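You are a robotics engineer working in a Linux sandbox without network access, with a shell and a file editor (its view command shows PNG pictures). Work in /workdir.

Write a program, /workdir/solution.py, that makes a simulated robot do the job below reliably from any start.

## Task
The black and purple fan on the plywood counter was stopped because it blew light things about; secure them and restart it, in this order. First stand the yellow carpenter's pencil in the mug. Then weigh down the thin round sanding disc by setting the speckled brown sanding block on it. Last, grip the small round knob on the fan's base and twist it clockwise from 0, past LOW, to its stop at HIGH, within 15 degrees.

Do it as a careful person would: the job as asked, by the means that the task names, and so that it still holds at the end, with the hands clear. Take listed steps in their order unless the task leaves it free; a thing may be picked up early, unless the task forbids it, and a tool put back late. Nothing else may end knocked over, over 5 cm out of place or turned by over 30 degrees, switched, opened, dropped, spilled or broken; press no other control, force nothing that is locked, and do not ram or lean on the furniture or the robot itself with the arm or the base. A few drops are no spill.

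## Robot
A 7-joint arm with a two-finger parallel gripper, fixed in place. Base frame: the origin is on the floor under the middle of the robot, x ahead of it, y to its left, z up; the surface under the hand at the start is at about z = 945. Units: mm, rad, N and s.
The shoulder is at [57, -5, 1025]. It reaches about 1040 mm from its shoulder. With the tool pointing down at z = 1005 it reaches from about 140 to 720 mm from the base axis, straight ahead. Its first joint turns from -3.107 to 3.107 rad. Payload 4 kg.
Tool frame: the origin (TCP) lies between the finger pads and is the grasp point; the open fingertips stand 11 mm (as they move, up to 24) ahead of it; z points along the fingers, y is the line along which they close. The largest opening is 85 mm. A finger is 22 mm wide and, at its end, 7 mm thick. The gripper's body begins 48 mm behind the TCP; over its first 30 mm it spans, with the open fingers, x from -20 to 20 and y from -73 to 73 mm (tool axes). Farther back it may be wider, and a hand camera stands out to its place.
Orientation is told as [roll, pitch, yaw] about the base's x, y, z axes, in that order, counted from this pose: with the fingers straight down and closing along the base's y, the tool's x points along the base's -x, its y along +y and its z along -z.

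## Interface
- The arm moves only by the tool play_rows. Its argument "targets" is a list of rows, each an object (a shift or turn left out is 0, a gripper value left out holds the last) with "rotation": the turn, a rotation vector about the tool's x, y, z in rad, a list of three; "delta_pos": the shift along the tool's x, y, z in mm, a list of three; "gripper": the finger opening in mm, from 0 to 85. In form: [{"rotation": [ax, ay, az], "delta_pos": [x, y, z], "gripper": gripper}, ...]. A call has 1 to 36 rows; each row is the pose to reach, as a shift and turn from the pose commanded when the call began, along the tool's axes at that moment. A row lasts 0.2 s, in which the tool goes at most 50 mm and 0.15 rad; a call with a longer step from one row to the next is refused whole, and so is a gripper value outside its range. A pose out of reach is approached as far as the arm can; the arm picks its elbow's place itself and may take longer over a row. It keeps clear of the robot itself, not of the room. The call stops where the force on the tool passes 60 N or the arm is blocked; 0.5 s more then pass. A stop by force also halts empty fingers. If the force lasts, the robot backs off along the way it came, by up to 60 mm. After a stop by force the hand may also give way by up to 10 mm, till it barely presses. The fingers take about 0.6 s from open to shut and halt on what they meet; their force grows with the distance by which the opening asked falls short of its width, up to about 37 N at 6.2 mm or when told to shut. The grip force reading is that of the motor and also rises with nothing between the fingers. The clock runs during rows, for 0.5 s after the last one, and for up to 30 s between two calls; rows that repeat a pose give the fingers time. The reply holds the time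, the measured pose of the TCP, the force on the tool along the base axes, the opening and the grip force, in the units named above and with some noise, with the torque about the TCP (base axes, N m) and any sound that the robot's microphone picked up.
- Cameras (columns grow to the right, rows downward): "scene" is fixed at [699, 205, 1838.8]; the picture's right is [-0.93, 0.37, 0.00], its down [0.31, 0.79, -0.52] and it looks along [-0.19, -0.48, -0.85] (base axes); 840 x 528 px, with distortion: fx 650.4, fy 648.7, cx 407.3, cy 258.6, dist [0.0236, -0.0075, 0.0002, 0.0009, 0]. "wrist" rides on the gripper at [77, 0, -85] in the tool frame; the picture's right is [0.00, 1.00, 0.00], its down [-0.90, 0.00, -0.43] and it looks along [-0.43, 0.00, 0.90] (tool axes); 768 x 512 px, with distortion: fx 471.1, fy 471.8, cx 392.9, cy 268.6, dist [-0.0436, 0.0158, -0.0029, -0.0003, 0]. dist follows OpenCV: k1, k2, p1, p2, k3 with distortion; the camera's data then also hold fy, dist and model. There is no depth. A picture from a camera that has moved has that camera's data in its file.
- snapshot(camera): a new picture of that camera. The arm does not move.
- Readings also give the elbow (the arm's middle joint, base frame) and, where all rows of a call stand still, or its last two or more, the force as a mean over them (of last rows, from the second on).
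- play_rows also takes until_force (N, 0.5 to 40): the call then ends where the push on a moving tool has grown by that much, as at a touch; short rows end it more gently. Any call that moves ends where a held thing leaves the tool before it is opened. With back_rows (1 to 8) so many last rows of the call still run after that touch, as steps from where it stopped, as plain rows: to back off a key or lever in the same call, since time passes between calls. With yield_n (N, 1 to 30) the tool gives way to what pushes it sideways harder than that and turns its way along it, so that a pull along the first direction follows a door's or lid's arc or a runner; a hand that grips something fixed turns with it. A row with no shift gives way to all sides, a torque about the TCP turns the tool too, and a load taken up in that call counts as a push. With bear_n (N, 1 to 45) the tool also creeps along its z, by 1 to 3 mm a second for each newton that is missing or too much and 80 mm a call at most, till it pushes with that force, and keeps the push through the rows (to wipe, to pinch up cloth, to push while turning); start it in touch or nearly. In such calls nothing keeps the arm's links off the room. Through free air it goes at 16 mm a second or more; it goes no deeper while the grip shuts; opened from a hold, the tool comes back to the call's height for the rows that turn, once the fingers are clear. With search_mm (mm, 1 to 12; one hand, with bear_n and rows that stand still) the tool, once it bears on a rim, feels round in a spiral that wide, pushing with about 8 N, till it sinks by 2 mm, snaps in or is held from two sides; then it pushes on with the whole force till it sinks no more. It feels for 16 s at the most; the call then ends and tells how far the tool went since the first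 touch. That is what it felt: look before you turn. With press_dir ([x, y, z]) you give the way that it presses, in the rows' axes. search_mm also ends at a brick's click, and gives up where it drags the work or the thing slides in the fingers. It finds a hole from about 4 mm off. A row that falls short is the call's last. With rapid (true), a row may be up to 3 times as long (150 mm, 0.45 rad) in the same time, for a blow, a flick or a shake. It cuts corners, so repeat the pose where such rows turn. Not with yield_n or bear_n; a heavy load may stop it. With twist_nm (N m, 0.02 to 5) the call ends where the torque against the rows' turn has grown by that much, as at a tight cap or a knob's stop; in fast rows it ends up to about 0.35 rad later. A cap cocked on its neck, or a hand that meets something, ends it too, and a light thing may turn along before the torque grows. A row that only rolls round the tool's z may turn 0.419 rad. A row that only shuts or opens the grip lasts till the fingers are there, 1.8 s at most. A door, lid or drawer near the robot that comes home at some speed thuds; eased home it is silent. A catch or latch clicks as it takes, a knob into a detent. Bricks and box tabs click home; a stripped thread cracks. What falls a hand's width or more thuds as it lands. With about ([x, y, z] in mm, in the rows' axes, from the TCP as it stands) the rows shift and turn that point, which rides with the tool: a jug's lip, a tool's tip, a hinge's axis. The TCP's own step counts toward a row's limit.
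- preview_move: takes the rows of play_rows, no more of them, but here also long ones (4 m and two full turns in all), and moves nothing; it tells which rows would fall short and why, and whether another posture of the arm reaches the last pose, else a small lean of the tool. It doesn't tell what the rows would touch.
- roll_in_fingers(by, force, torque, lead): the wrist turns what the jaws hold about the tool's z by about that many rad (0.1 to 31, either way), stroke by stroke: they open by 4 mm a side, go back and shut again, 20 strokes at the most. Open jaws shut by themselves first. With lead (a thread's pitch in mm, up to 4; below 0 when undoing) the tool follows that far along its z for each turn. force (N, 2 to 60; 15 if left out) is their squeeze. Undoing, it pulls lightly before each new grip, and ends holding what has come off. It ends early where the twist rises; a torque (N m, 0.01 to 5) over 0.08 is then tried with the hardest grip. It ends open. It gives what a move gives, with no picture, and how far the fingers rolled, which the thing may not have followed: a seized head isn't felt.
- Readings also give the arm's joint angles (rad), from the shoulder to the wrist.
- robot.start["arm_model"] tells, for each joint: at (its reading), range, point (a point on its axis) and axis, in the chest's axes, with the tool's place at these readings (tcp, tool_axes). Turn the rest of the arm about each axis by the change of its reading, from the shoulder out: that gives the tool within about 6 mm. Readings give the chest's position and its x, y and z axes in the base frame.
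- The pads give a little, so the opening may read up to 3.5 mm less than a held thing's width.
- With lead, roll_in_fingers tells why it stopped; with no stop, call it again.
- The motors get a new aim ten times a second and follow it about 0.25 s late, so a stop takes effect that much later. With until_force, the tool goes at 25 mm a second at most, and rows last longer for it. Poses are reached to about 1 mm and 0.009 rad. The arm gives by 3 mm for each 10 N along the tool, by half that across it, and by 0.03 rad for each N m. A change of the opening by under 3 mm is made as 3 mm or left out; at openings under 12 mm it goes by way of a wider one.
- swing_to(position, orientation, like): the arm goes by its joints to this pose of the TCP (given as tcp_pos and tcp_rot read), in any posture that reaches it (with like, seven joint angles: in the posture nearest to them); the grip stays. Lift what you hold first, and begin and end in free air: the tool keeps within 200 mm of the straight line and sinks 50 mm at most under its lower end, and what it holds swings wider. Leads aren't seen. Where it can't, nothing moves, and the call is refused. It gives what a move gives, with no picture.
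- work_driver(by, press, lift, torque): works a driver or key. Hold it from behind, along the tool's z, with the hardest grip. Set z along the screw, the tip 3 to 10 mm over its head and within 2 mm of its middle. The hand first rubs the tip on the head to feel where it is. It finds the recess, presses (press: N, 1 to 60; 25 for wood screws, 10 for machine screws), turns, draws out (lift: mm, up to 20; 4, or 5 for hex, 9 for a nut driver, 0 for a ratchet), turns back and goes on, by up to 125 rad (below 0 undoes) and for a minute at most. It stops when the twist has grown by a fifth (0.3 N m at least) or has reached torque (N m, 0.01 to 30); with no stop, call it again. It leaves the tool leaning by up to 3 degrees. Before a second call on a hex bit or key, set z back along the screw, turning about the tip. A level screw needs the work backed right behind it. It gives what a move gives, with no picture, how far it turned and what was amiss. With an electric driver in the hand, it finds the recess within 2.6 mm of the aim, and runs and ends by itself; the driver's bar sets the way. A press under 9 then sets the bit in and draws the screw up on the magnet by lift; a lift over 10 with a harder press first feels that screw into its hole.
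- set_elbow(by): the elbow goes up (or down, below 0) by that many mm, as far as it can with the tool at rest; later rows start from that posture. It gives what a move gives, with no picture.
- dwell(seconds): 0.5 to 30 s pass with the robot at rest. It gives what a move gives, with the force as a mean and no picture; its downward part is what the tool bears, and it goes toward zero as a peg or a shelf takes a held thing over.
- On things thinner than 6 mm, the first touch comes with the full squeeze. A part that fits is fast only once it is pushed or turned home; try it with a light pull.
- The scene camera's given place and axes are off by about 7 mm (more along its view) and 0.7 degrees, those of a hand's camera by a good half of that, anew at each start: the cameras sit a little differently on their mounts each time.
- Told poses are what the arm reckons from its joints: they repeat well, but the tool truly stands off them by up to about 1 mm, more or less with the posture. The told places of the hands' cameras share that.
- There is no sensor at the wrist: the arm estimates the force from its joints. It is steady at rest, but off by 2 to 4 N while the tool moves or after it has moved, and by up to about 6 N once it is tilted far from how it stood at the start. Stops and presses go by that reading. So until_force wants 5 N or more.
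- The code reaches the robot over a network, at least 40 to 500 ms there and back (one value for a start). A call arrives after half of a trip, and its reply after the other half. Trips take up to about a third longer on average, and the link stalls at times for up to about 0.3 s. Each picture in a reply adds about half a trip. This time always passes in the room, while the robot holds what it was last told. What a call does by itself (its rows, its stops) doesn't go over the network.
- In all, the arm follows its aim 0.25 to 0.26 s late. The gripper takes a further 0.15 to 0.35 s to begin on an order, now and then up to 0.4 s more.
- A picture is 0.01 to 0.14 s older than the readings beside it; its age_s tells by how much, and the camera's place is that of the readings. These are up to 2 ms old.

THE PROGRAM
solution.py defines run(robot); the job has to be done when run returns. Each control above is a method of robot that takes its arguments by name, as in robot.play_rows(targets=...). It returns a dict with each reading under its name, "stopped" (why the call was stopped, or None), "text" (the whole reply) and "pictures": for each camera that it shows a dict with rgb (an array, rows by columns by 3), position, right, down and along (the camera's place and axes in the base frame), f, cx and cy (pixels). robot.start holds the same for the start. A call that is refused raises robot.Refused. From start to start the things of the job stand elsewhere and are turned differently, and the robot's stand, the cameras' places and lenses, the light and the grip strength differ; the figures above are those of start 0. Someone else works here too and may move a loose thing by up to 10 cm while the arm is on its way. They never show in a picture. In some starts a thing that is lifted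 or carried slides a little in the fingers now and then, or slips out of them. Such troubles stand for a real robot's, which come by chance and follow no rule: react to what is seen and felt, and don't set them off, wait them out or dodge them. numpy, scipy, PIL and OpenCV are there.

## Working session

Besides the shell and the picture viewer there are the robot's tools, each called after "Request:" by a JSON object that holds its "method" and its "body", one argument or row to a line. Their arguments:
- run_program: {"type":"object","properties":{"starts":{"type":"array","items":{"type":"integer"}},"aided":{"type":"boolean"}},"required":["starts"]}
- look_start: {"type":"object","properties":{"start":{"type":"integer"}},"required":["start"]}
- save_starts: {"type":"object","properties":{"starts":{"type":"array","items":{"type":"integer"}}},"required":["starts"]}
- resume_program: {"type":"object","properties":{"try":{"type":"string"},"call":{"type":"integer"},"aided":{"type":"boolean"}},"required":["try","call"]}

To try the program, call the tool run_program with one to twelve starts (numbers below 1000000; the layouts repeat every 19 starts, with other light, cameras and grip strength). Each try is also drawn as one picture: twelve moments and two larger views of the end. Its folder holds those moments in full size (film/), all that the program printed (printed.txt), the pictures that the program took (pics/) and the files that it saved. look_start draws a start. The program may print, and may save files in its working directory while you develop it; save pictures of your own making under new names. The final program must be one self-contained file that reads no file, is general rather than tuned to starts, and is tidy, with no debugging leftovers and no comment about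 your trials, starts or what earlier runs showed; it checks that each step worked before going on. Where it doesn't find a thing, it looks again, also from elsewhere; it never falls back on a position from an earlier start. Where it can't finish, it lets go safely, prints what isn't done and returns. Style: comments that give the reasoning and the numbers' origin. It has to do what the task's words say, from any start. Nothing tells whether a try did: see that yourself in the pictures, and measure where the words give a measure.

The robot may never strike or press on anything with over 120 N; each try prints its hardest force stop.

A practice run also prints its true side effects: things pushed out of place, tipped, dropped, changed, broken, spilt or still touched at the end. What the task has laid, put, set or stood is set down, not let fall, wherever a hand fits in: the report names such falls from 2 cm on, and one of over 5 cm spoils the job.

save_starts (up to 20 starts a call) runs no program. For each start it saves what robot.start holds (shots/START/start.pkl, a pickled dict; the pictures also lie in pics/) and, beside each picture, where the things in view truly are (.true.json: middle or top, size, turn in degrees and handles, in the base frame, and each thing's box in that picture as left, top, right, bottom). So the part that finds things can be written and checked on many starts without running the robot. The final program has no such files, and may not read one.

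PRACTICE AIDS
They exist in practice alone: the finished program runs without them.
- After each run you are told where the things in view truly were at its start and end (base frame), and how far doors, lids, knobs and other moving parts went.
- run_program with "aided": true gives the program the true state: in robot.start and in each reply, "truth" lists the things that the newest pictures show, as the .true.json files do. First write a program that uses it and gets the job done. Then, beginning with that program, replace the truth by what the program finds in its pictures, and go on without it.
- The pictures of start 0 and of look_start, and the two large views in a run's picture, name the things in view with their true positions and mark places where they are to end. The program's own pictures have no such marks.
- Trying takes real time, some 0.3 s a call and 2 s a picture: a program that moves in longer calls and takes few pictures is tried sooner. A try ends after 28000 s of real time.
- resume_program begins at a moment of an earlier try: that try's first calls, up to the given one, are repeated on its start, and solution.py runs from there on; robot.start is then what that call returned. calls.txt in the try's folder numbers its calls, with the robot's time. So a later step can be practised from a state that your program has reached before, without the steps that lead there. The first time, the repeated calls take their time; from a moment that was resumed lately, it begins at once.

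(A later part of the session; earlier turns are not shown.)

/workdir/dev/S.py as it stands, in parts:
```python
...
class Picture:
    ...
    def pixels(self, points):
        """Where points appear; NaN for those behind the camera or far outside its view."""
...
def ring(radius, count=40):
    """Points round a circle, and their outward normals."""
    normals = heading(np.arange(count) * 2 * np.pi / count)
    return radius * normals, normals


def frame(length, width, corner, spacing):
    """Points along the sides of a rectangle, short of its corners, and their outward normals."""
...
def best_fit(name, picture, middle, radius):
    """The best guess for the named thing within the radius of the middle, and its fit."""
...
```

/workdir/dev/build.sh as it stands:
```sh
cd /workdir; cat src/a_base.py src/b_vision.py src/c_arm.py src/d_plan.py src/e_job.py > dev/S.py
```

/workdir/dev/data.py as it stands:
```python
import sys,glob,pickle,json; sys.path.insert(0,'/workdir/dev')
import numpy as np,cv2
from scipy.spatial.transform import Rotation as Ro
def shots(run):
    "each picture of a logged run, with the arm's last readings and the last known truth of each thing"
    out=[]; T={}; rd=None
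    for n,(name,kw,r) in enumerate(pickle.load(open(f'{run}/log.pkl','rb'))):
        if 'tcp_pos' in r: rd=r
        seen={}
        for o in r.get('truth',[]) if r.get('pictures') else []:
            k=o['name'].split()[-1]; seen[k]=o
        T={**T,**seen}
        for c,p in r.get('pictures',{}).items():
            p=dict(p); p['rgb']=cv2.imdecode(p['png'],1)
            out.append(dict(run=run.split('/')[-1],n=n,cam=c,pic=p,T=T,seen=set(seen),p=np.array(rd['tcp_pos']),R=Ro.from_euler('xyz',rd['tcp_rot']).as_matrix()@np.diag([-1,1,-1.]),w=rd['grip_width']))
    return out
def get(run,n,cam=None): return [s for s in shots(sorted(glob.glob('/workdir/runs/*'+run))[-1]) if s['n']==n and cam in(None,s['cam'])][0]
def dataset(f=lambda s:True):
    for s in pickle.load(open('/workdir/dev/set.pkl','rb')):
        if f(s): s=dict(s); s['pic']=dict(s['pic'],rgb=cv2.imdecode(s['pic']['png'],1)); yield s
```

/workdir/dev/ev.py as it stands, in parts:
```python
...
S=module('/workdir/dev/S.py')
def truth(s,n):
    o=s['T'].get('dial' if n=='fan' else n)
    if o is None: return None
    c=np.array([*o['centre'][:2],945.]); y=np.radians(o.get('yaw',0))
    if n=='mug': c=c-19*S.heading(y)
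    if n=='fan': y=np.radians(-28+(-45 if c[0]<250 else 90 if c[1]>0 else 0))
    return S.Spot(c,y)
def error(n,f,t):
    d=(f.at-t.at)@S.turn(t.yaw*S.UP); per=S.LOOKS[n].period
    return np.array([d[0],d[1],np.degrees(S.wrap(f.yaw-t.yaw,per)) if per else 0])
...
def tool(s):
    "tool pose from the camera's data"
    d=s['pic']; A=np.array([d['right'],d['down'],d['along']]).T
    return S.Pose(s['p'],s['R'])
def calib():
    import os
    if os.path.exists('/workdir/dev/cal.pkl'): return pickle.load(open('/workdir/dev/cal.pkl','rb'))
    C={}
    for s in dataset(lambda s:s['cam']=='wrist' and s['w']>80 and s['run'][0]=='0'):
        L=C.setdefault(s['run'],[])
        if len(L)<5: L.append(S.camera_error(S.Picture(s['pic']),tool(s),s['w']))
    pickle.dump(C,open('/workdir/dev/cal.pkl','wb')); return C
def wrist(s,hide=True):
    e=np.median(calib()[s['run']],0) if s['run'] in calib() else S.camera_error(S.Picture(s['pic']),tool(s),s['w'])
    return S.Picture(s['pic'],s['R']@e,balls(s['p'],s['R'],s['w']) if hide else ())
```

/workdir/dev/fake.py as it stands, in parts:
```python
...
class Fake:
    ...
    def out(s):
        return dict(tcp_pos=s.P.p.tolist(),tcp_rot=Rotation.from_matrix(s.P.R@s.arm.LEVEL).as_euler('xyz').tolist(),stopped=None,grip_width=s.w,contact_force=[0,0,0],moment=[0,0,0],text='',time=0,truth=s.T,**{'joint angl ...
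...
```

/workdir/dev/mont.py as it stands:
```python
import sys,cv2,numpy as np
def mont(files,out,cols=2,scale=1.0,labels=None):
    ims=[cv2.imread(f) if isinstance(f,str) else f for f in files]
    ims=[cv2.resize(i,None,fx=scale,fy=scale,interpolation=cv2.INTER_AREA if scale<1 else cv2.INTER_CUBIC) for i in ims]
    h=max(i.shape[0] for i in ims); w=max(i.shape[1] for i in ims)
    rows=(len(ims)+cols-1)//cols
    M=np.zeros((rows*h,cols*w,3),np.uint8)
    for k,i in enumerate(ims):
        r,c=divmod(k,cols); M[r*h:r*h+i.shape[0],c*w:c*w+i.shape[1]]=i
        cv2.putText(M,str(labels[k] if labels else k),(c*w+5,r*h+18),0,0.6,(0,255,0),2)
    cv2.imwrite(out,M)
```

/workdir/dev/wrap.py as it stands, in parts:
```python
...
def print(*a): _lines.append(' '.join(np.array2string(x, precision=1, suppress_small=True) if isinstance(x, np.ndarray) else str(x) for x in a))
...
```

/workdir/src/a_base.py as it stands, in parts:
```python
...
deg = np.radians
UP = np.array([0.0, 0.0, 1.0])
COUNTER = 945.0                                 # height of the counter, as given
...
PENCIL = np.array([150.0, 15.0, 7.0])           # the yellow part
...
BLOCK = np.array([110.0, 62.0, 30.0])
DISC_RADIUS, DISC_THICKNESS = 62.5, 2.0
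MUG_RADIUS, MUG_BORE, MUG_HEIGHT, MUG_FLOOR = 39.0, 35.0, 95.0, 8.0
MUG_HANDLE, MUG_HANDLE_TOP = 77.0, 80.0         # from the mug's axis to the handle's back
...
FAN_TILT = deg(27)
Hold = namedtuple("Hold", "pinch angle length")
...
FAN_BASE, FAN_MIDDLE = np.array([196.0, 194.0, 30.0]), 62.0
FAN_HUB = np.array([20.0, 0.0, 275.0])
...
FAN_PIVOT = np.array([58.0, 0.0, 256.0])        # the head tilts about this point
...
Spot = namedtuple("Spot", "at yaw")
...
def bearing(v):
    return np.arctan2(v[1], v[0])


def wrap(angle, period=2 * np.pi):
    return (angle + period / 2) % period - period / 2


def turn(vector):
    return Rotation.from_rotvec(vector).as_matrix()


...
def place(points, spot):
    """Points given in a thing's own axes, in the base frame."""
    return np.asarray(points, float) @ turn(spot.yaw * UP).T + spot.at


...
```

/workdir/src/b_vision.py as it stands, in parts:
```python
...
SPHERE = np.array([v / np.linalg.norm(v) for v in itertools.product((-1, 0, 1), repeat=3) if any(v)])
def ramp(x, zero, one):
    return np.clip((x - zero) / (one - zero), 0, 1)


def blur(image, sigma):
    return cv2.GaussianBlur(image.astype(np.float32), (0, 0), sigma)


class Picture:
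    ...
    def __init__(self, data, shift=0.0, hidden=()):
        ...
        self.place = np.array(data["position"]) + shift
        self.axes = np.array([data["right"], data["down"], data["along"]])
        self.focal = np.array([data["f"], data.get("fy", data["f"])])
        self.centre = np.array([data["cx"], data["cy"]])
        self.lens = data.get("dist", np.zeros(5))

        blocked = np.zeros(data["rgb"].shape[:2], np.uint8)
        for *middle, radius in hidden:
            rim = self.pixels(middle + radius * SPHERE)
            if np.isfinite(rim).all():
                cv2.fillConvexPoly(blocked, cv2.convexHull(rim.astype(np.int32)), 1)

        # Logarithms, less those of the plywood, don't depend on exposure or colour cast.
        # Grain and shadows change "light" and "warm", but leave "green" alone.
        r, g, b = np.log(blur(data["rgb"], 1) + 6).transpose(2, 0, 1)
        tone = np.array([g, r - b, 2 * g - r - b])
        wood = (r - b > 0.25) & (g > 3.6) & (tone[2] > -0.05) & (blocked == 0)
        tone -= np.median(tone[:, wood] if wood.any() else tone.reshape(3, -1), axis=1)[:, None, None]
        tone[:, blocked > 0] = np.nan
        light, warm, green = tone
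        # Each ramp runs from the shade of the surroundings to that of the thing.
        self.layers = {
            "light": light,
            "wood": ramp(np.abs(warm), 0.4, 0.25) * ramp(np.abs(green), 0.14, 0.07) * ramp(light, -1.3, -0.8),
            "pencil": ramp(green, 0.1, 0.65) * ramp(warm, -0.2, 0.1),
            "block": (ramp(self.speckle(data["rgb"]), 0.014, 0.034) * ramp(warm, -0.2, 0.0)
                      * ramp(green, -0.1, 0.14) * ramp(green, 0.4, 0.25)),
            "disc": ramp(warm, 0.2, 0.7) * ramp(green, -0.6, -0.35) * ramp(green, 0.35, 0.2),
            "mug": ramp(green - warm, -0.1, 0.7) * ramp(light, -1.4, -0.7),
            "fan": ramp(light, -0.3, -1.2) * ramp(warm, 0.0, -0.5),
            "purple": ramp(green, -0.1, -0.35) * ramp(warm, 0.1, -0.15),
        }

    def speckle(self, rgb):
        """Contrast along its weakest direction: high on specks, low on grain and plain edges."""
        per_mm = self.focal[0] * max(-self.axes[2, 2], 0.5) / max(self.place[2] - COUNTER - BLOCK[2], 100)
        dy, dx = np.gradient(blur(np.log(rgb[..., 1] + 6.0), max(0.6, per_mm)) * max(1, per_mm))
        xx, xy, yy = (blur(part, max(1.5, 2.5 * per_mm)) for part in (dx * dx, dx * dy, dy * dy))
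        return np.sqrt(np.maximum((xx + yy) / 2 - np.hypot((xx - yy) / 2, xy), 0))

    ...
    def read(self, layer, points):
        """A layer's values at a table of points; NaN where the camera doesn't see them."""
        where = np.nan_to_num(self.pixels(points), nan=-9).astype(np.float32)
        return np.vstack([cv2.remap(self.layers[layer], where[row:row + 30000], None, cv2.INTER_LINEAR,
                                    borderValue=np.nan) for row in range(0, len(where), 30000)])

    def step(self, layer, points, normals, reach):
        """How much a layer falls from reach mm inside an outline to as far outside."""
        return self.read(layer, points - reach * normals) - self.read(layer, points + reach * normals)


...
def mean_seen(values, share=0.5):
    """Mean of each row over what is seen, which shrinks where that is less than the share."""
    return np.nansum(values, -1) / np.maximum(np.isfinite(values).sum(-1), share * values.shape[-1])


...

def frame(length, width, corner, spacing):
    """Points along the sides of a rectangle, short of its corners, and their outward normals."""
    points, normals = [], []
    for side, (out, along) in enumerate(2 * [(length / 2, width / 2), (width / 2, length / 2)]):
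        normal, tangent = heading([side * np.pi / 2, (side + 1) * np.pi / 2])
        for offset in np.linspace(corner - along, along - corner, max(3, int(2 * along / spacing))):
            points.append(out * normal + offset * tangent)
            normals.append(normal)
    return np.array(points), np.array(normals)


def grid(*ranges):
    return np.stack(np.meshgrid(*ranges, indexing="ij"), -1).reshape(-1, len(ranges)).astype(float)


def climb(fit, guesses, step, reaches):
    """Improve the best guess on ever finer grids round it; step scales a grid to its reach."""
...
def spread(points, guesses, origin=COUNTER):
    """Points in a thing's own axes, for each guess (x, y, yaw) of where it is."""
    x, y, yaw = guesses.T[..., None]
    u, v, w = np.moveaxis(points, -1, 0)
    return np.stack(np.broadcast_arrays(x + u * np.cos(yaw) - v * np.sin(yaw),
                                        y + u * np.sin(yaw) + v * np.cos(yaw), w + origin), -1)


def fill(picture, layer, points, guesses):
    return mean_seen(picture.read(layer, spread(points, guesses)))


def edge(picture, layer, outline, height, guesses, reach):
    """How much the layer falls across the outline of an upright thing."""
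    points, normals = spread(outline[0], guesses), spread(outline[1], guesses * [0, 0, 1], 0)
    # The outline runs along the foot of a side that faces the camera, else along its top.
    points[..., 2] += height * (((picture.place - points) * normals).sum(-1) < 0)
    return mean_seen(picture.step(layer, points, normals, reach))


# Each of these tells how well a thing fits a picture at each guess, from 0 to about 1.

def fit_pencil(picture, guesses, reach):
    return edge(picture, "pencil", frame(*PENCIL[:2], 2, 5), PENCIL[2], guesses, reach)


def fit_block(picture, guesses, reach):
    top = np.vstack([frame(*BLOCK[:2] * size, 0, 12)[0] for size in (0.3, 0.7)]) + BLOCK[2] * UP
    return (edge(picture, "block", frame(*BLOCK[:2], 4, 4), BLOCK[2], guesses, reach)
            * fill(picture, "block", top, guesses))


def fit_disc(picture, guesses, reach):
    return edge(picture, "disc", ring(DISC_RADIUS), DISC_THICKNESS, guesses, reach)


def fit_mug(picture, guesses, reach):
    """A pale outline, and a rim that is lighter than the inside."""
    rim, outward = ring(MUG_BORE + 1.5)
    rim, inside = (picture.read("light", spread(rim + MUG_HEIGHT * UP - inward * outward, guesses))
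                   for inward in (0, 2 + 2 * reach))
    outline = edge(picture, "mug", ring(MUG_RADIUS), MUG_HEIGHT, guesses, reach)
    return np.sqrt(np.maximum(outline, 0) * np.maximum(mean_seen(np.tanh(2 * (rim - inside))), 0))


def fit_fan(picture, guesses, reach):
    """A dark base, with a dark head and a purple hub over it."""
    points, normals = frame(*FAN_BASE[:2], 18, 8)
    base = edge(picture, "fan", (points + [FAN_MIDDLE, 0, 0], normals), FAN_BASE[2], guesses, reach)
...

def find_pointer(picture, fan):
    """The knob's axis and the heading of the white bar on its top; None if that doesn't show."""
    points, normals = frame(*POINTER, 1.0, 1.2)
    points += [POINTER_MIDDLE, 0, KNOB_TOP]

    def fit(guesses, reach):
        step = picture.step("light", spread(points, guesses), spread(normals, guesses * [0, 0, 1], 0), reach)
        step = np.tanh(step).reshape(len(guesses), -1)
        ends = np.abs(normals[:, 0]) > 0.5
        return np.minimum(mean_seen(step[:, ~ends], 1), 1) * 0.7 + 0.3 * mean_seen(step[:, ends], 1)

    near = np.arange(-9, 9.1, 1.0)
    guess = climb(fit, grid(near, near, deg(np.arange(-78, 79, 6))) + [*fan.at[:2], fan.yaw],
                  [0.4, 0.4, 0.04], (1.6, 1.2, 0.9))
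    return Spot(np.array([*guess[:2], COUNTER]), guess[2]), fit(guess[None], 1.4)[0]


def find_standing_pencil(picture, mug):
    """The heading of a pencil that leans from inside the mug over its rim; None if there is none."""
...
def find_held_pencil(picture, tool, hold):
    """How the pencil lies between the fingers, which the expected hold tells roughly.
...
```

```bash
cd /workdir && cat > dev/v2.py <<'E'
"v2.py NAME run:n ... : wrist picture, layer, fit (red) and truth (green)"
from ev import *
from mont import mont
n=sys.argv[1]; ims=[];lab=[]
for s in dataset(lambda s:s['cam']=='wrist' and f"{s['run'].split('start')[-1]}:{s['n']}" in sys.argv[2:]):
    P=wrist(s); t=truth(s,n); g,sc=S.best_fit(n,P,t.at+[20,10,0],130); f=S.Spot(np.array([*g[:2],945]),g[2])
    im=s['pic']['rgb'][...,::-1].copy(); L=cv2.cvtColor((np.nan_to_num(P.layers[n],nan=.5)*255).astype(np.uint8),cv2.COLOR_GRAY2BGR)
    if n=='fan': L[...,2]=np.nan_to_num(P.layers['purple'])*255
    for sp,col in((f,(0,0,255)),(t,(0,255,0))):
        o={'fan':S.frame(196,194,18,8)[0]+[62,0,0],'mug':S.ring(39)[0]+[0,0,95],'block':S.frame(110,62,0,8)[0]+[0,0,30],'pencil':S.frame(150,15,0,8)[0],'disc':S.ring(62)[0]}[n]
        for uv in P.pixels(S.place(o,sp)):
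            if np.isfinite(uv).all(): cv2.circle(im,tuple(uv.round().astype(int)),2,col,-1)
    ims+=[im,L]; lab+=[s['run'][-2:]+':'+str(s['n']),f'{sc:.2f}']
mont(ims,'dev/m1.png',4,.55,lab)
E
export OMP_NUM_THREADS=1; python dev/v2.py block 64:5 64:11 62:52 72:7 65:38 57:8 72:47 72:51
```

```text
(no output)
```

View /workdir/dev/m1.png

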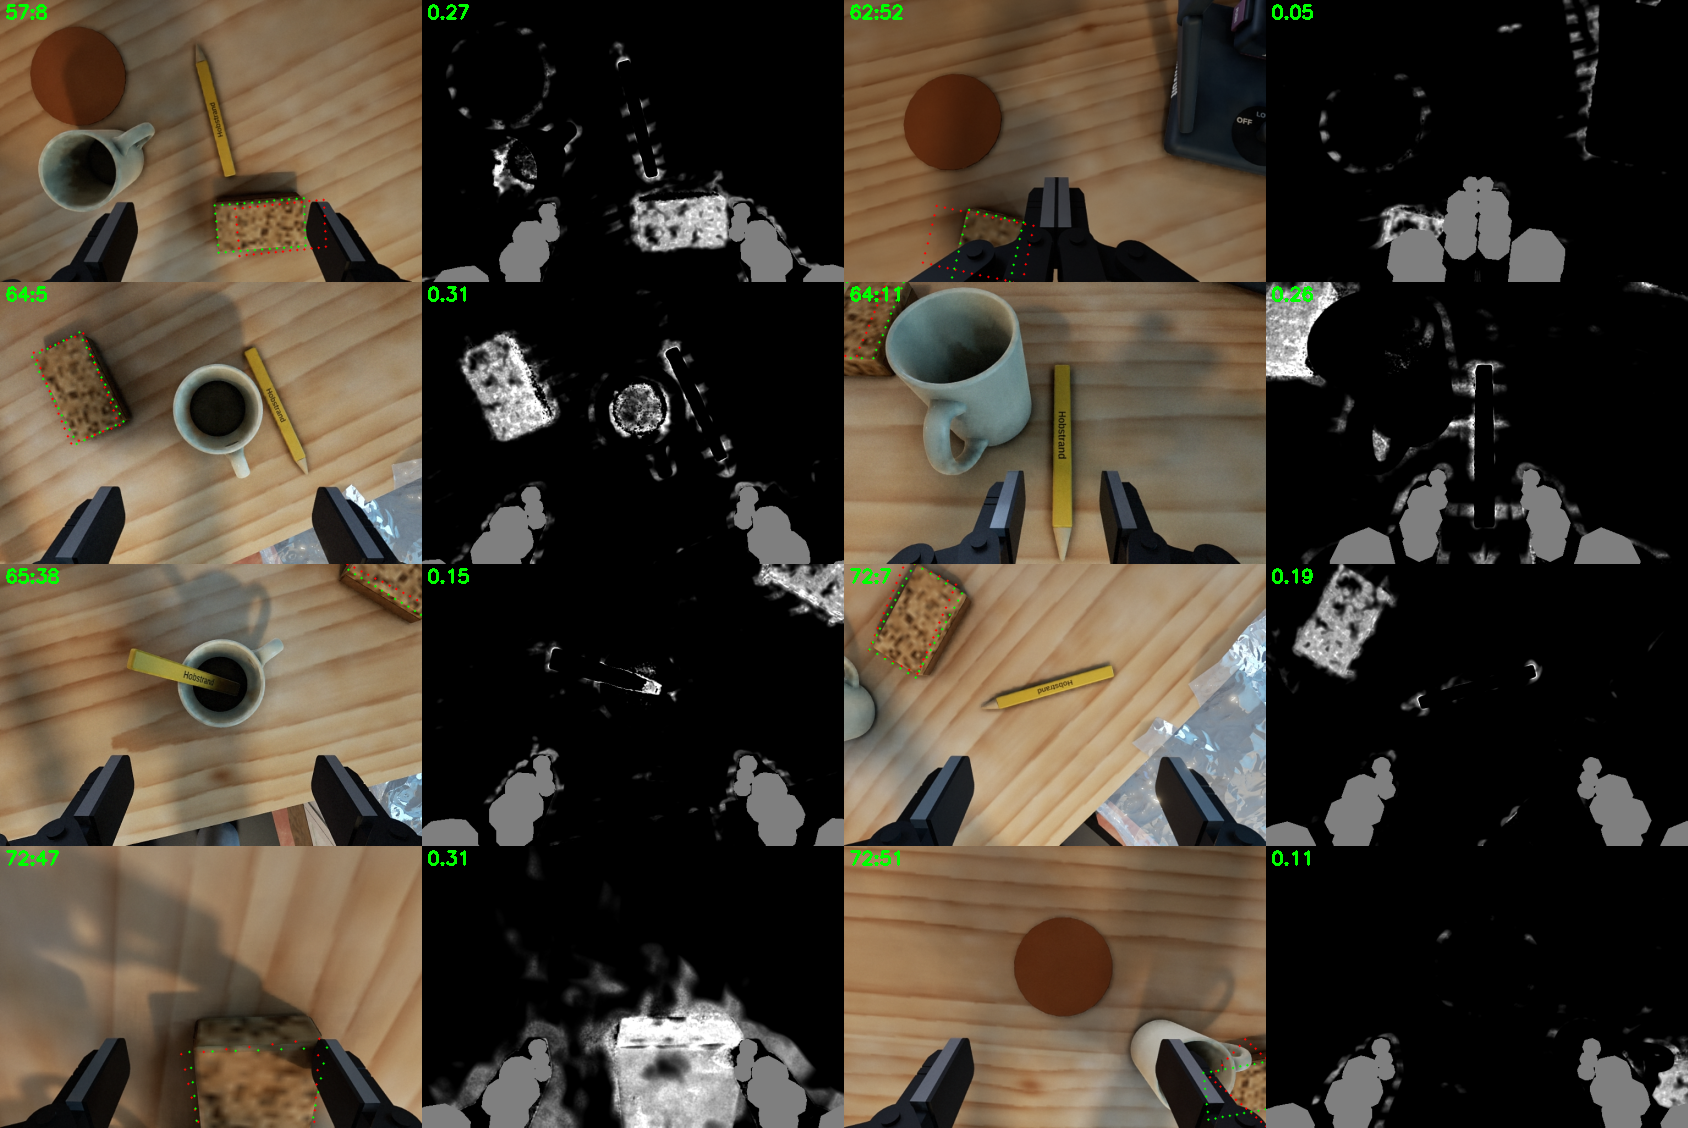

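```bash
cd /workdir && python - <<'E'
s=open('src/b_vision.py').read()
s=s.replace('''            "block": (ramp(self.speckle(data["rgb"]), 0.014, 0.034) * ramp(warm, -0.2, 0.0)
                      * ramp(green, -0.1, 0.14) * ramp(green, 0.4, 0.25)),''','''            "block": (ramp(self.speckle(data["rgb"]), 0.012, 0.028) * ramp(warm, -0.2, 0.0)
                      * ramp(green, -0.03, 0.13) * ramp(green, 0.4, 0.25)),''')
s=s.replace('''        return np.sqrt(np.maximum((xx + yy) / 2 - np.hypot((xx - yy) / 2, xy), 0))''','''        return blur(np.sqrt(np.maximum((xx + yy) / 2 - np.hypot((xx - yy) / 2, xy), 0)), 3 * per_mm)''')
s=s.replace("rim = self.pixels(middle + radius * SPHERE)","rim = self.pixels(middle + (radius + 3) * SPHERE)")
a=s.index('def fill('); b=s.index('def find_pointer')
s=s[:a]+'''def fill(picture, layer, points, guesses):
    return mean_seen(picture.read(layer, spread(points, guesses)))


def speckled_top(picture, guesses, reach):
    top = np.vstack([frame(*BLOCK[:2] * size, 0, 12)[0] for size in (0.3, 0.7)]) + BLOCK[2] * UP
    return fill(picture, "block", top, guesses)


def light_rim(picture, guesses, reach):
    rim, outward = ring(MUG_BORE + 1.5)
    rim, inside = (picture.read("light", spread(rim + MUG_HEIGHT * UP - inward * outward, guesses))
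                   for inward in (0, 2 + 2 * reach))
    return np.maximum(mean_seen(np.tanh(2 * (rim - inside))), 0)


def head_with_hub(picture, guesses, reach):
    face = turn([0, FAN_TILT - np.pi / 2, 0]).T
    return (fill(picture, "fan", ring(110, 12)[0] @ face + FAN_PIVOT, guesses)
            * (0.5 + fill(picture, "purple", ring(14, 6)[0] @ face + FAN_HUB, guesses)))


# For each thing: the outline of its foot, and its height; the turn after which it looks the
# same; the radius of a ring in its own colour; how coarse a search may be, in mm; its least
# score when it is in full view; and a mark that tells it from other things of its colour.
Look = namedtuple("Look", "outline height period core reach least mark", defaults=(None,))
LOOKS = {"pencil": Look(frame(*PENCIL[:2], 2, 5), PENCIL[2], np.pi, 4, 5.0, 0.3),
         "block": Look(frame(*BLOCK[:2], 4, 4), BLOCK[2], np.pi, 20, 7.0, 0.12, speckled_top),
         "disc": Look(ring(DISC_RADIUS), DISC_THICKNESS, 0, 48, 7.0, 0.3),
         "mug": Look(ring(MUG_RADIUS), MUG_HEIGHT, 0, 36, 4.0, 0.07, light_rim),
         "fan": Look(frame(*FAN_BASE[:2], 18, 8, FAN_MIDDLE), FAN_BASE[2], 2 * np.pi, 25, 10.0, 0.2, head_with_hub)}


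def outline_steps(name, picture, guesses, reach):
    """How much the thing's layer falls across its outline, at each point and for each guess."""
    look = LOOKS[name]
    points, normals = spread(look.outline[0], guesses), spread(look.outline[1], guesses * [0, 0, 1], 0)
    # The outline runs along the foot of a side that faces the camera, else along its top.
    points[..., 2] += look.height * (((picture.place - points) * normals).sum(-1) < 0)
    return picture.step(name, points, normals, reach)


def score(name, picture, guesses, reach, marked=True):
    """How well the thing fits at each guess, from 0 to about 1. What isn't seen counts as 0."""
    scores, mark = mean_seen(outline_steps(name, picture, guesses, reach), 1), LOOKS[name].mark
    return scores * mark(picture, guesses, reach) if mark and marked else scores


def best_fit(name, picture, middle, radius, yaw=None):
    """The best guess for the named thing within the radius of the middle, and its score.

    A thing whose yaw is about known needs no mark to be told from others.
    """
    look = LOOKS[name]
    fit = functools.partial(score, name, picture, marked=yaw is None)
    steps = np.arange(-radius, radius + 1, 1.3 * look.reach)
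    places = grid(steps, steps, [0])
    places = places[np.linalg.norm(places, axis=1) <= radius] + [*middle[:2], 0]
    # Only places that show the thing's colour, with plywood round them, are worth the whole search.
    promise = (fill(picture, name, ring(look.core, 8)[0] + look.height * UP, places)
               * ramp(fill(picture, "wood", ring(120, 12)[0], places), 0.0, 0.3))
    yaws = np.arange(0, look.period or 0.1, deg(7.5)) if yaw is None else yaw + deg(np.arange(-15, 16, 5))
    count = np.clip((promise > 0.1).sum(), 50, 36000 // len(yaws))
    guesses = [places[np.argsort(-promise)[:count]] + [0, 0, angle] for angle in yaws]
    scores = np.concatenate([fit(part, look.reach) for part in guesses])
    guesses, peaks = np.vstack(guesses), []
    for _ in range(4):
        guess = guesses[scores.argmax()]
        scores[np.linalg.norm(guesses - guess, axis=1) < 2.5 * look.reach] = -1
        finest = 1.5 * np.linalg.norm(picture.place - [*guess[:2], COUNTER]) / picture.focal[0]     # 1.5 pixels
        peaks.append(climb(fit, guess[None], [0.5, 0.5, 0.01 * bool(look.period)],
                           np.geomspace(look.reach, max(finest, 1), 5)))
    scores = fit(np.array(peaks), 0.6 * look.reach)
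    return peaks[scores.argmax()], scores.max()


def find(name, picture, middle, radius, share=0.9, yaw=None):
    """Where the named thing is; None unless it shows, with that share of its outline."""
    guess, fit = best_fit(name, picture, middle, radius, yaw)
    shown = np.isfinite(outline_steps(name, picture, guess[None], 1)).mean()
    if shown < share or fit < LOOKS[name].least * shown:
        return None
    x, y, yaw = guess
    if name == "mug":
        # The handle is a pale bar with plywood beside it. One that hides behind the mug scores half.
        guesses, bar = grid([x], [y], deg(np.arange(0, 360, 5))), grid((50, 56, 62, 68), [0], [MUG_HANDLE_TOP])
        on, left, right = (fill(picture, "mug", bar + [0, side, 0], guesses) for side in (0, 15, -15))
        yaw = guesses[(on - (left + right) / 4).argmax(), 2]
    return Spot(np.array([x, y, COUNTER]), yaw)


'''+s[b:]
s=s.replace("def frame(length, width, corner, spacing):","def frame(length, width, corner, spacing, middle=0.0):").replace("    return np.array(points), np.array(normals)\n","    return np.array(points) + [middle, 0, 0], np.array(normals)\n")
open('src/b_vision.py','w').write(s)
E
cat > dev/e2.py <<'E'
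from ev import *
from multiprocessing import Pool
cv2.setNumThreads(0); np.set_printoptions(precision=2,suppress=True,linewidth=200); calib()
names=sys.argv[1:] or list(S.LOOKS)
def one(s):
    P=wrist(s); out=[]
    for n in names:
        t=truth(s,n)
        if t is None or (n=='fan' and s['w']<80): continue
        o=s['T']['dial' if n=='fan' else n]
        if n in('pencil','block') and (o['centre'][2]>(950 if n=='pencil' else 964)): continue
        tsh=np.isfinite(S.outline_steps(n,P,np.array([[*t.at[:2],t.yaw]]),1)).mean()
        g,sc=S.best_fit(n,P,t.at+[20,10,0],130,t.yaw+.05 if n=='fan' else None); f=S.Spot(np.array([*g[:2],945]),g[2]); e=error(n,f,t)
        sh=np.isfinite(S.outline_steps(n,P,g[None],1)).mean()
        if n=='mug' and -P.axes[2,2]>.9 and (m:=S.find(n,P,f.at,10)): e[2]=np.degrees(S.wrap(m.yaw-t.yaw))
        out.append((n,s['run'].split('start')[-1]+':'+str(s['n']),tsh,sh,sc/max(sh,.01),e))
    return out
R=sum(Pool(2).map(one,list(dataset(lambda s:s['cam']=='wrist' and s['run'][0]=='0'))),[])
for n in names:
    least=S.LOOKS[n].least; r=[x for x in R if x[0]==n]
    for lo,hi in((.9,2),(.4,.9)):
        a=[x for x in r if lo<=x[3]<hi and x[4]>least]; E=np.array([x[5] for x in a])
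        if not a: continue
        print(n,lo,len(a),'med',np.median(E,0),'p50',np.percentile(abs(E),50,0),'p90',np.percentile(abs(E),90,0),'score',np.percentile([x[4] for x in a],[0,5,25,50]))
        print('   false',*[f'{x[1]}({x[3]:.1f},{x[4]:.2f}){x[5].astype(int).tolist()}'.replace(' ','') for x in a if (np.hypot(*x[5][:2])>8 or abs(x[5][2])>(20 if n=='mug' else 4))][:12])
        print('   missed',*[f'{x[1]}({x[4]:.2f})' for x in r if x[4]<=least and lo<=x[2]<hi][:12])
E
rm dev/cal.pkl; sh dev/build.sh; export OMP_NUM_THREADS=1 OPENBLAS_NUM_THREADS=1; time python dev/e2.py
```

```text
pencil 0.9 49 med [-0.37 -0.23 -0.07] p50 [0.57 0.62 0.2 ] p90 [1.54 1.85 0.64] score [0.86 0.91 0.98 1.  ]
   false
   missed 64:44(0.22)
pencil 0.4 12 med [ 0.86 -0.73 -0.16] p50 [1.41 1.02 0.34] p90 [32.66  2.64  1.  ] score [0.37 0.46 0.77 0.91]
   false 63:5(0.6,0.37)[53,-1,-2] 68:0(0.6,0.54)[35,0,0]
   missed
block 0.9 81 med [ 0.55 -0.2   0.1 ] p50 [1.09 0.86 0.51] p90 [3.85 2.79 1.58] score [0.15 0.18 0.29 0.37]
   false 58:23(1.0,0.21)[-28,1,0] 64:5(1.0,0.29)[0,1,-6] 64:32(1.0,0.17)[-19,4,50] 64:34(1.0,0.18)[-25,-4,50] 64:40(1.0,0.28)[1,3,-4] 72:0(1.0,0.17)[-2,-10,0]
   missed
block 0.4 62 med [-0.14  0.11 -0.23] p50 [1.66 1.75 0.89] p90 [20.18  8.29 10.27] score [0.12 0.15 0.23 0.3 ]
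   false 3:0(0.8,0.23)[1,-2,-4] 57:8(0.8,0.27)[-24,5,0] 58:0(0.8,0.16)[-4,-8,-10] 59:4(0.6,0.27)[-23,26,-87] 62:20(0.6,0.20)[-30,0,0] 62:73(0.5,0.41)[2,4,-5] 63:22(0.4,0.24)[-26,-6,1] 64:11(0.4,0.30)[1,17,1] 64:21(0.6,0.15)[-2,-3,-42] 64:59(0.5,0.20)[20,-5,-88] 65:20(0.8,0.21)[-2,3,4] 66:25(0.5,0.42)[2,1,4]
   missed
disc 0.9 70 med [-0.05  0.84  0.  ] p50 [1.   1.15 0.  ] p90 [2.37 2.41 0.  ] score [0.35 0.49 0.6  0.82]
   false 72:30(1.0,0.36)[8,7,0]
   missed 66:32(0.20) 66:34(0.07) 72:32(0.01)
disc 0.4 47 med [-0.41  0.31  0.  ] p50 [1.26 1.01 0.  ] p90 [3.66 3.95 0.  ] score [0.31 0.38 0.57 0.85]
   false 57:11(0.6,0.57)[-9,12,0]
   missed 64:34(0.28)
mug 0.9 49 med [ 1.25 -0.24 -2.  ] p50 [1.25 0.99 4.  ] p90 [3.09 2.12 6.2 ] score [0.2  0.26 0.3  0.35]
   false 63:22(1.0,0.38)[2,0,-170] 67:0(1.0,0.33)[0,0,-99]
   missed
mug 0.4 41 med [ 1.56 -1.05  0.  ] p50 [1.73 2.4  0.  ] p90 [4.04 4.43 0.  ] score [0.07 0.12 0.21 0.34]
   false 3:25(0.5,0.07)[0,-12,0] 67:30(0.6,0.11)[-5,-9,0]
   missed 57:0(0.00) 57:14(0.06) 57:21(0.02) 58:51(0.01) 62:0(0.00) 65:44(0.01) 66:0(0.02) 66:9(0.01) 66:54(0.01) 67:32(0.03) 71:0(0.00) 72:7(0.01)
fan 0.9 35 med [-0.54 -3.3   0.65] p50 [1.7  3.42 0.77] p90 [2.83 8.41 1.99] score [0.27 0.33 0.41 0.44]
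   false 65:65(1.0,0.46)[-1,-8,1] 66:68(1.0,0.36)[-2,-7,0] 66:70(0.9,0.27)[3,11,-9] 67:65(1.0,0.48)[-2,-9,2] 72:77(1.0,0.44)[-1,-8,4]
   missed
fan 0.4 3 med [-2.11  0.09  0.45] p50 [2.11 1.62 0.45] p90 [12.65  2.15  8.16] score [0.4  0.42 0.48 0.56]
   false 72:0(0.4,0.56)[-15,-1,10]
   missed
real	1m44.496s
user	2m46.565s
sys	0m6.961s
```

```bash
cd /workdir && export OMP_NUM_THREADS=1; sed -i "s/S.best_fit(n,P,t.at+\[20,10,0\],130)/S.best_fit(n,P,t.at+[20,10,0],130,t.yaw+.05 if n=='fan' else None)/" dev/v2.py; python dev/v2.py block 58:23 64:5 64:40 72:0; cp dev/m1.png dev/m2.png; python dev/v2.py fan 65:65 72:77 66:70 62:3; python -c "
import cv2,numpy as np
cv2.imwrite('dev/m1.png',np.vstack([cv2.imread('dev/m2.png'),cv2.imread('dev/m1.png')]))"
```

```text
(no output)
```

View /workdir/dev/m1.png

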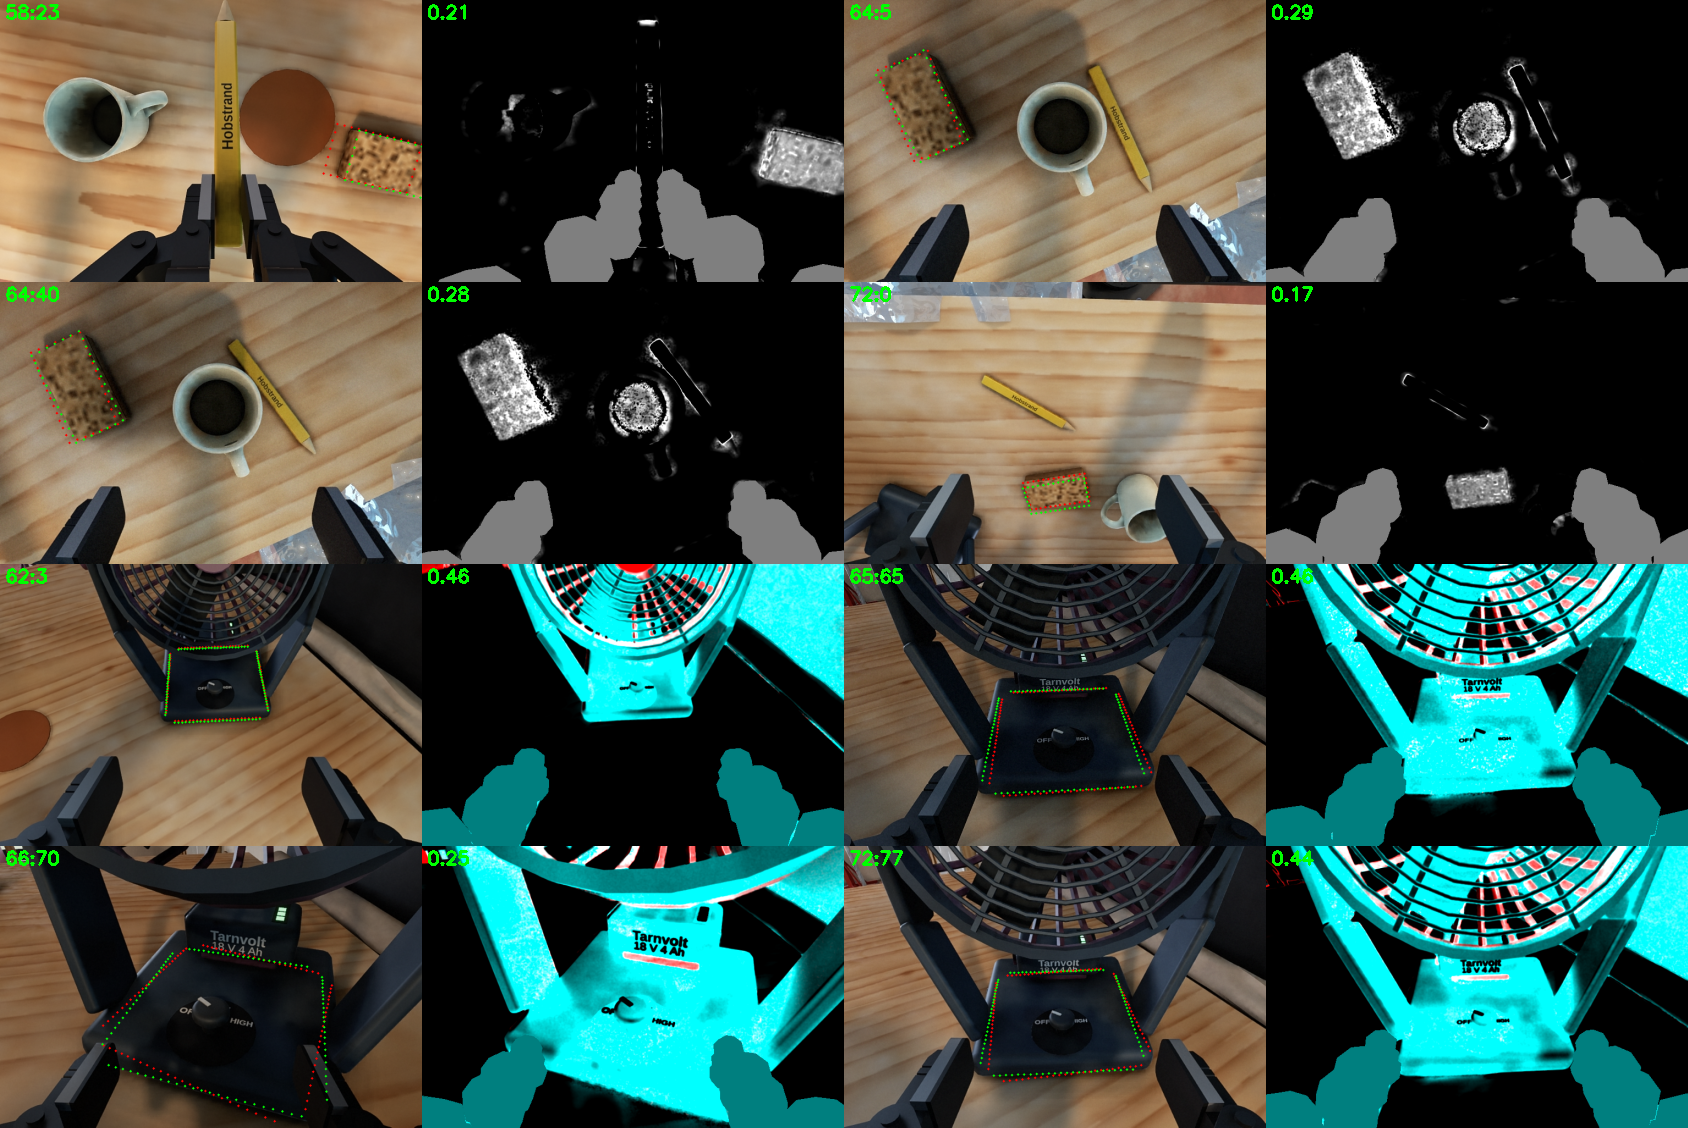

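```bash
cd /workdir && python - <<'E'
s=open('src/b_vision.py').read()
s=s.replace('''"fan": ramp(light, -0.3, -1.2) * ramp(warm, 0.0, -0.5),''','''"fan": ramp(light, 0.2, -0.5) * ramp(warm, -0.1, -0.6),''')
open('src/b_vision.py','w').write(s)
E
sh dev/build.sh; cat > dev/e3.py <<'E'
from ev import *
np.set_printoptions(precision=2,suppress=True,linewidth=200)
D=[]
for s in dataset(lambda s:s['cam']=='wrist' and s['run'][0]=='0' and s['w']>80 and 'dial' in s['seen']):
    P=wrist(s); t=truth(s,'fan'); g=np.array([[*t.at[:2],t.yaw]])
    if np.isfinite(S.outline_steps('fan',P,g,1)).mean()>.9: D.append((P,g,np.linalg.norm(P.place-t.at)))
print(len(D))
for lo,hi in((0,280),(280,380),(380,700)):
  d=[x for x in D if lo<x[2]<hi]
  for h in (15,22,30):
    r=[]
    for w in range(176,204,2):
        o=S.frame(196,w,18,8,62); k=abs(o[1][:,1])>.5; S.LOOKS['fan']=S.LOOKS['fan']._replace(outline=(o[0][k],o[1][k]),height=h)
        r.append(np.mean([S.score('fan',P,g,1.5,False)[0] for P,g,_ in d]))
    print(lo,len(d),'h',h,'w176..',np.array(r))
  r=[]
  for u in range(-44,-28):
    o=S.frame(196,190,18,8,u+98); k=o[1][:,0]<-.5; S.LOOKS['fan']=S.LOOKS['fan']._replace(outline=(o[0][k],o[1][k]))
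    r.append(np.mean([S.score('fan',P,g,1.5,False)[0] for P,g,_ in d]))
  print('front -44..',np.array(r))
E
cat > dev/e4.py <<'E'
from ev import *
np.set_printoptions(precision=1,suppress=True,linewidth=200)
E={}
for s in dataset(lambda s:s['cam']=='wrist' and s['run'][0]=='0' and 'dial' in s['seen']):
    t=truth(s,'fan'); dist=np.linalg.norm(s['pic']['position']-t.at)
    if dist>345 or abs(S.wrap(S.bearing(t.at-s['pic']['position'])-t.yaw))>.6: continue
    P=wrist(s,False); f,sc=S.find_pointer(P,S.Spot(t.at+[3,-4,0],t.yaw+.02)); now=s['T']['dial']['now']
    e=np.r_[((f.at-t.at)@S.turn(t.yaw*S.UP))[:2],60-np.degrees(f.yaw-t.yaw)-now,sc*100]
    E.setdefault(0 if dist<200 else 1 if dist<280 else 2,[]).append(e)
    if np.hypot(*e[:2])>4 or abs(e[2])>7: print(s['run'],s['n'],round(dist),now,e)
for k,e in E.items(): e=np.array(e); print(k,len(e),'med',np.median(e,0),'sd',e.std(0),'min',e.min(0))
print('held')
for s in dataset(lambda s:s['cam']=='wrist' and s['run'][0]=='0' and 'pencil' in s['seen'] and 10<s['w']<20):
    o=s['T']['pencil']; y,t=np.radians([o['yaw'],o['tilt']]); a=np.array([np.cos(y)*np.cos(t),np.sin(y)*np.cos(t),-np.sin(t)])@s['R']; c=(o['centre']-s['p'])@s['R']
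    if a@[1,0,1]<0: a=-a
    ang=np.arctan2(a[2],a[0]); l=np.radians(38); H=S.Hold(np.array([-11,0,24])+2.5*np.array([np.sin(l),0,-np.cos(l)]),l,128)
    h,sc=S.find_held_pencil(wrist(s,False),tool(s),H); end=h.pinch+h.length*np.array([np.cos(h.angle),0,np.sin(h.angle)])
    d=end-(c+75*a); print(s['run'][-2:]+':'+str(s['n']),f'{np.degrees(ang):.0f} e{np.degrees(h.angle-ang):.1f} along {d@a:.1f} off {np.cross(a,d)[1]:.1f} s{sc:.2f}',end=' | ')
print('\nstanding')
for s in dataset(lambda s:s['cam']=='wrist' and s['run'][0]=='0' and 'mug' in s['seen'] and s['w']>80 and 'pencil' in s['T']):
    P=wrist(s); t=truth(s,'mug'); o=s['T']['pencil']
    if np.linalg.norm((P.place-t.at)[:2])>120: continue
    b,sc=S.find_standing_pencil(P,t); print(s['run'][-2:]+':'+str(s['n']),o['tilt'],f"{np.degrees(S.wrap(b-S.bearing(o['centre']-t.at))):.0f} {sc:.2f}",end=' | ')
E
export OMP_NUM_THREADS=1 OPENBLAS_NUM_THREADS=1; python dev/e3.py > dev/o3.txt 2>&1 & python dev/e4.py; wait; echo; cat dev/o3.txt
```

```text
009_start3 11 333 0.0 [  0.8 -14.3 136.9   0. ]
011_start62 102 226 120.0 [ 4.2  1.4  1.2 88.7]
2 12 med [-0.4 -0.8 -0.4 85.1] sd [ 1.7  3.8 38.  23.6] min [ -2.6 -14.3  -1.8   0. ]
1 21 med [ 0.5  0.3  0.  87.3] sd [1.6 1.  1.5 2.4] min [-1.4 -2.1 -1.5 81.7]
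0 61 med [-0.6 -0.   0.2 94.1] sd [1.1 0.7 1.1 2.4] min [-2.6 -1.5 -2.8 85.7]
held
t3:18 25 e10.5 along 10.8 off -21.6 s1.05 | t3:20 41 e-14.1 along -0.5 off 19.0 s1.00 | t3:23 41 e-14.0 along -1.1 off 18.5 s1.00 | t3:25 42 e-34.7 along -27.8 off 45.8 s0.39 | 57:21 33 e0.1 along -0.1 off 1.0 s1.04 | 57:23 33 e-5.6 along -2.5 off 5.5 s1.07 | 57:27 33 e0.6 along 2.0 off 0.9 s0.99 | 57:30 33 e3.3 along 1.5 off -8.2 s1.03 | 57:32 32 e5.6 along -33.3 off -8.0 s0.85 | 58:20 43 e-2.7 along 0.4 off 4.5 s1.09 | 58:23 46 e0.2 along 0.8 off 0.9 s1.01 | 58:27 48 e-2.1 along 0.6 off 2.9 s1.22 | 58:30 48 e1.1 along 0.7 off -2.8 s1.01 | 58:32 48 e9.3 along -1.4 off -15.8 s0.88 | 59:21 42 e7.4 along 15.5 off -14.3 s1.03 | 59:23 -2 e39.4 along -19.4 off -38.7 s0.95 | 59:27 62 e-17.3 along 5.6 off 23.5 s0.99 | 59:30 62 e-21.0 along -2.4 off 26.9 s0.98 | 59:32 62 e9.4 along -14.2 off -22.1 s0.42 | 62:20 32 e0.0 along 0.8 off 0.1 s1.08 | 62:22 7 e31.2 along -4.1 off -45.5 s0.98 | 62:26 50 e-10.0 along 4.4 off 15.3 s0.91 | 62:29 50 e-17.1 along -7.6 off 25.4 s0.87 | 62:31 50 e-40.7 along -30.0 off 61.7 s0.31 | 63:20 33 e2.8 along -0.6 off -3.6 s1.07 | 63:22 33 e5.7 along 0.5 off -9.5 s1.10 | 63:26 36 e-2.6 along 0.7 off 5.2 s1.19 | 63:29 36 e1.2 along 2.1 off -2.5 s1.01 | 63:31 35 e23.0 along -8.5 off -45.7 s0.85 | 64:21 50 e6.0 along 7.2 off -7.3 s1.04 | 64:25 -25 e98.5 along -88.7 off -114.9 s0.96 | 64:29 67 e5.3 along 15.8 off -7.0 s1.04 | 64:32 68 e6.5 along 14.7 off -7.7 s1.08 | 64:34 69 e-2.4 along -6.5 off 6.8 s1.07 | 65:20 33 e8.0 along -0.1 off -15.8 s1.04 | 65:23 33 e3.2 along 0.5 off -5.9 s1.09 | 65:27 33 e3.3 along 2.8 off -2.8 s1.02 | 65:30 33 e7.5 along 2.5 off -9.9 s1.00 | 65:32 33 e24.2 along -7.9 off -42.3 s0.76 | 66:22 26 e4.3 along 0.9 off -10.2 s1.09 | 66:25 25 e2.2 along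 -0.2 off -5.7 s1.03 | 66:29 25 e3.0 along 1.1 off -6.1 s1.00 | 66:32 25 e-0.7 along 0.2 off -0.2 s0.99 | 66:34 24 e11.2 along -40.4 off -15.5 s0.81 | 67:20 25 e5.6 along 7.0 off -10.6 s1.06 | 67:23 14 e18.7 along 4.0 off -32.2 s1.02 | 67:27 45 e-28.9 along -15.3 off 39.8 s0.87 | 67:30 45 e-29.0 along -12.0 off 36.9 s0.93 | 67:32 45 e-37.2 along -30.1 off 40.3 s0.32 | 68:20 25 e4.8 along 1.3 off -9.2 s1.14 | 68:22 25 e2.0 along -0.7 off -5.0 s1.09 | 68:26 25 e3.9 along 2.6 off -3.5 s0.91 | 68:29 25 e1.6 along 2.9 off 1.3 s0.90 | 68:31 24 e-3.1 along -0.4 off 8.0 s0.76 | 71:20 36 e8.8 along -0.9 off -15.7 s1.01 | 71:22 40 e-2.0 along -0.4 off 3.7 s1.18 | 72:20 42 e-8.9 along -10.8 off 14.0 s0.94 | 72:23 -2 e36.8 along -19.1 off -39.7 s1.04 | 72:27 62 e-20.1 along -4.6 off 29.7 s1.03 | 72:30 62 e-24.2 along -12.2 off 34.2 s0.97 | 72:32 62 e-48.3 along -34.6 off 69.3 s0.38 | 
standing
t3:3 0 93 0.00 | 57:6 0 -126 0.00 | 57:38 54 -2 1.00 | 58:5 0 102 0.00 | 58:38 54 0 1.00 | 59:6 0 -116 0.00 | 59:38 60 -4 1.00 | 62:5 0 97 0.00 | 62:38 68 1 1.00 | 63:5 0 -160 0.00 | 63:37 54 -1 1.00 | 64:3 0 24 0.00 | 64:5 0 14 0.22 | 64:7 0 3 0.04 | 64:40 0 23 0.24 | 65:5 0 37 0.00 | 65:38 54 1 1.00 | 66:7 0 19 0.04 | 66:41 54 1 1.00 | 67:5 0 -8 0.00 | 67:39 55 0 1.00 | 68:5 0 93 0.00 | 68:38 54 2 1.00 | 71:5 0 -63 0.18 | 72:5 0 65 0.00 | 72:38 66 -2 1.00 | 72:53 66 -3 1.00 | 
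35
0 11 h 15 w176.. [-0.   -0.   -0.   -0.   -0.    0.    0.    0.   -0.   -0.   -0.    0.    0.01  0.05]
0 11 h 22 w176.. [-0.   -0.    0.    0.    0.   -0.    0.    0.01  0.04  0.1   0.17  0.23  0.24  0.23]
0 11 h 30 w176.. [0.01 0.02 0.04 0.09 0.18 0.22 0.18 0.11 0.11 0.17 0.21 0.17 0.09 0.02]
front -44.. [-0.01 -0.02 -0.01  0.02  0.07  0.26  0.43  0.56  0.48  0.32  0.16  0.04  0.01  0.01  0.01  0.01]
280 11 h 15 w176.. [-0.    0.    0.   -0.   -0.   -0.    0.    0.01  0.04  0.08  0.13  0.16  0.14  0.1 ]
280 11 h 22 w176.. [0.   0.   0.   0.   0.01 0.03 0.07 0.12 0.17 0.17 0.14 0.11 0.13 0.15]
280 11 h 30 w176.. [0.   0.01 0.03 0.07 0.13 0.18 0.19 0.18 0.17 0.18 0.17 0.13 0.07 0.03]
front -44.. [-0.02 -0.03 -0.03 -0.    0.07  0.19  0.36  0.5   0.51  0.44  0.31  0.21  0.11  0.03  0.    0.  ]
380 13 h 15 w176.. [0.   0.01 0.01 0.01 0.02 0.02 0.02 0.03 0.06 0.11 0.14 0.15 0.15 0.15]
380 13 h 22 w176.. [0.   0.   0.01 0.02 0.03 0.04 0.05 0.08 0.12 0.15 0.17 0.18 0.16 0.13]
380 13 h 30 w176.. [0.01 0.02 0.03 0.04 0.06 0.09 0.13 0.15 0.17 0.17 0.16 0.13 0.09 0.06]
front -44.. [-0.01 -0.01 -0.    0.03  0.09  0.17  0.25  0.31  0.35  0.37  0.37  0.34  0.27  0.16  0.07  0.02]
```

```bash
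cd /workdir && python - <<'E'
s=open('src/b_vision.py').read()
s=s.replace("np.geomspace(look.reach, max(finest, 1), 5)","np.geomspace(look.reach, max(finest, look.reach / 4), 5)")
s=s.replace('''            "light": light,
''','''            "light": light,
            "green": green,
''')
open('src/b_vision.py','w').write(s)
E
sh dev/build.sh; cat > dev/f5.py <<'E'
from ev import *
from mont import mont
ims=[];lab=[]
sel='57:21 57:27 59:21 59:27 62:26 63:26 64:29 65:27 67:27 68:26 72:27 66:29'.split()
for s in dataset(lambda s:s['cam']=='wrist' and f"{s['run'].split('start')[-1]}:{s['n']}" in sel):
    P=wrist(s,False); R=s['R']; cam=(P.place-s['p'])@R
    al=np.radians(np.arange(-50,6,.5)); ys=np.arange(-20,20.01,.2); rays=np.c_[np.sin(al),0*al,np.cos(al)]
    pts=P.place+(100*rays[:,None]+(ys[:,None]-cam[1])*[0,1,0])@R.T
    G=P.read('green',pts); Y=P.read('pencil',pts)
    im=np.full((400,400,3),255,np.uint8); px=lambda v:(int(100+2*v[0]),int(20+2*v[2]))
    o=s['T']['pencil']; y,t=np.radians([o['yaw'],o['tilt']]); a=np.array([np.cos(y)*np.cos(t),np.sin(y)*np.cos(t),-np.sin(t)])@R; c=(o['centre']-s['p'])@R
    cv2.line(im,px(c-75*a),px(c+75*a),(0,200,0),1)
    for r,g,yv in zip(rays,G,Y):
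        if not np.isfinite(g).all() or yv[85:116].max()<.4: continue
        sl=np.gradient(g); l=sl[:100].argmax(); rr=100+sl[100:].argmin(); d=100*15/((rr-l)*.2+1e-6)
        cv2.circle(im,px(cam+min(d,400)*r),1,(0,0,255),-1)
    g8=(np.clip(np.nan_to_num(G)[::-1],-.2,1)*200+40).astype(np.uint8)
    ims+=[cv2.resize(np.dstack([g8]*3),(230,400)),im[:,40:340]]; lab+=[s['run'][-2:]+':'+str(s['n']),'']
mont([np.hstack(ims[i:i+2]) for i in range(0,len(ims),2)],'dev/m1.png',4,.85,lab[::2])
E
export OMP_NUM_THREADS=1; python dev/f5.py
```

```text
(no output)
```

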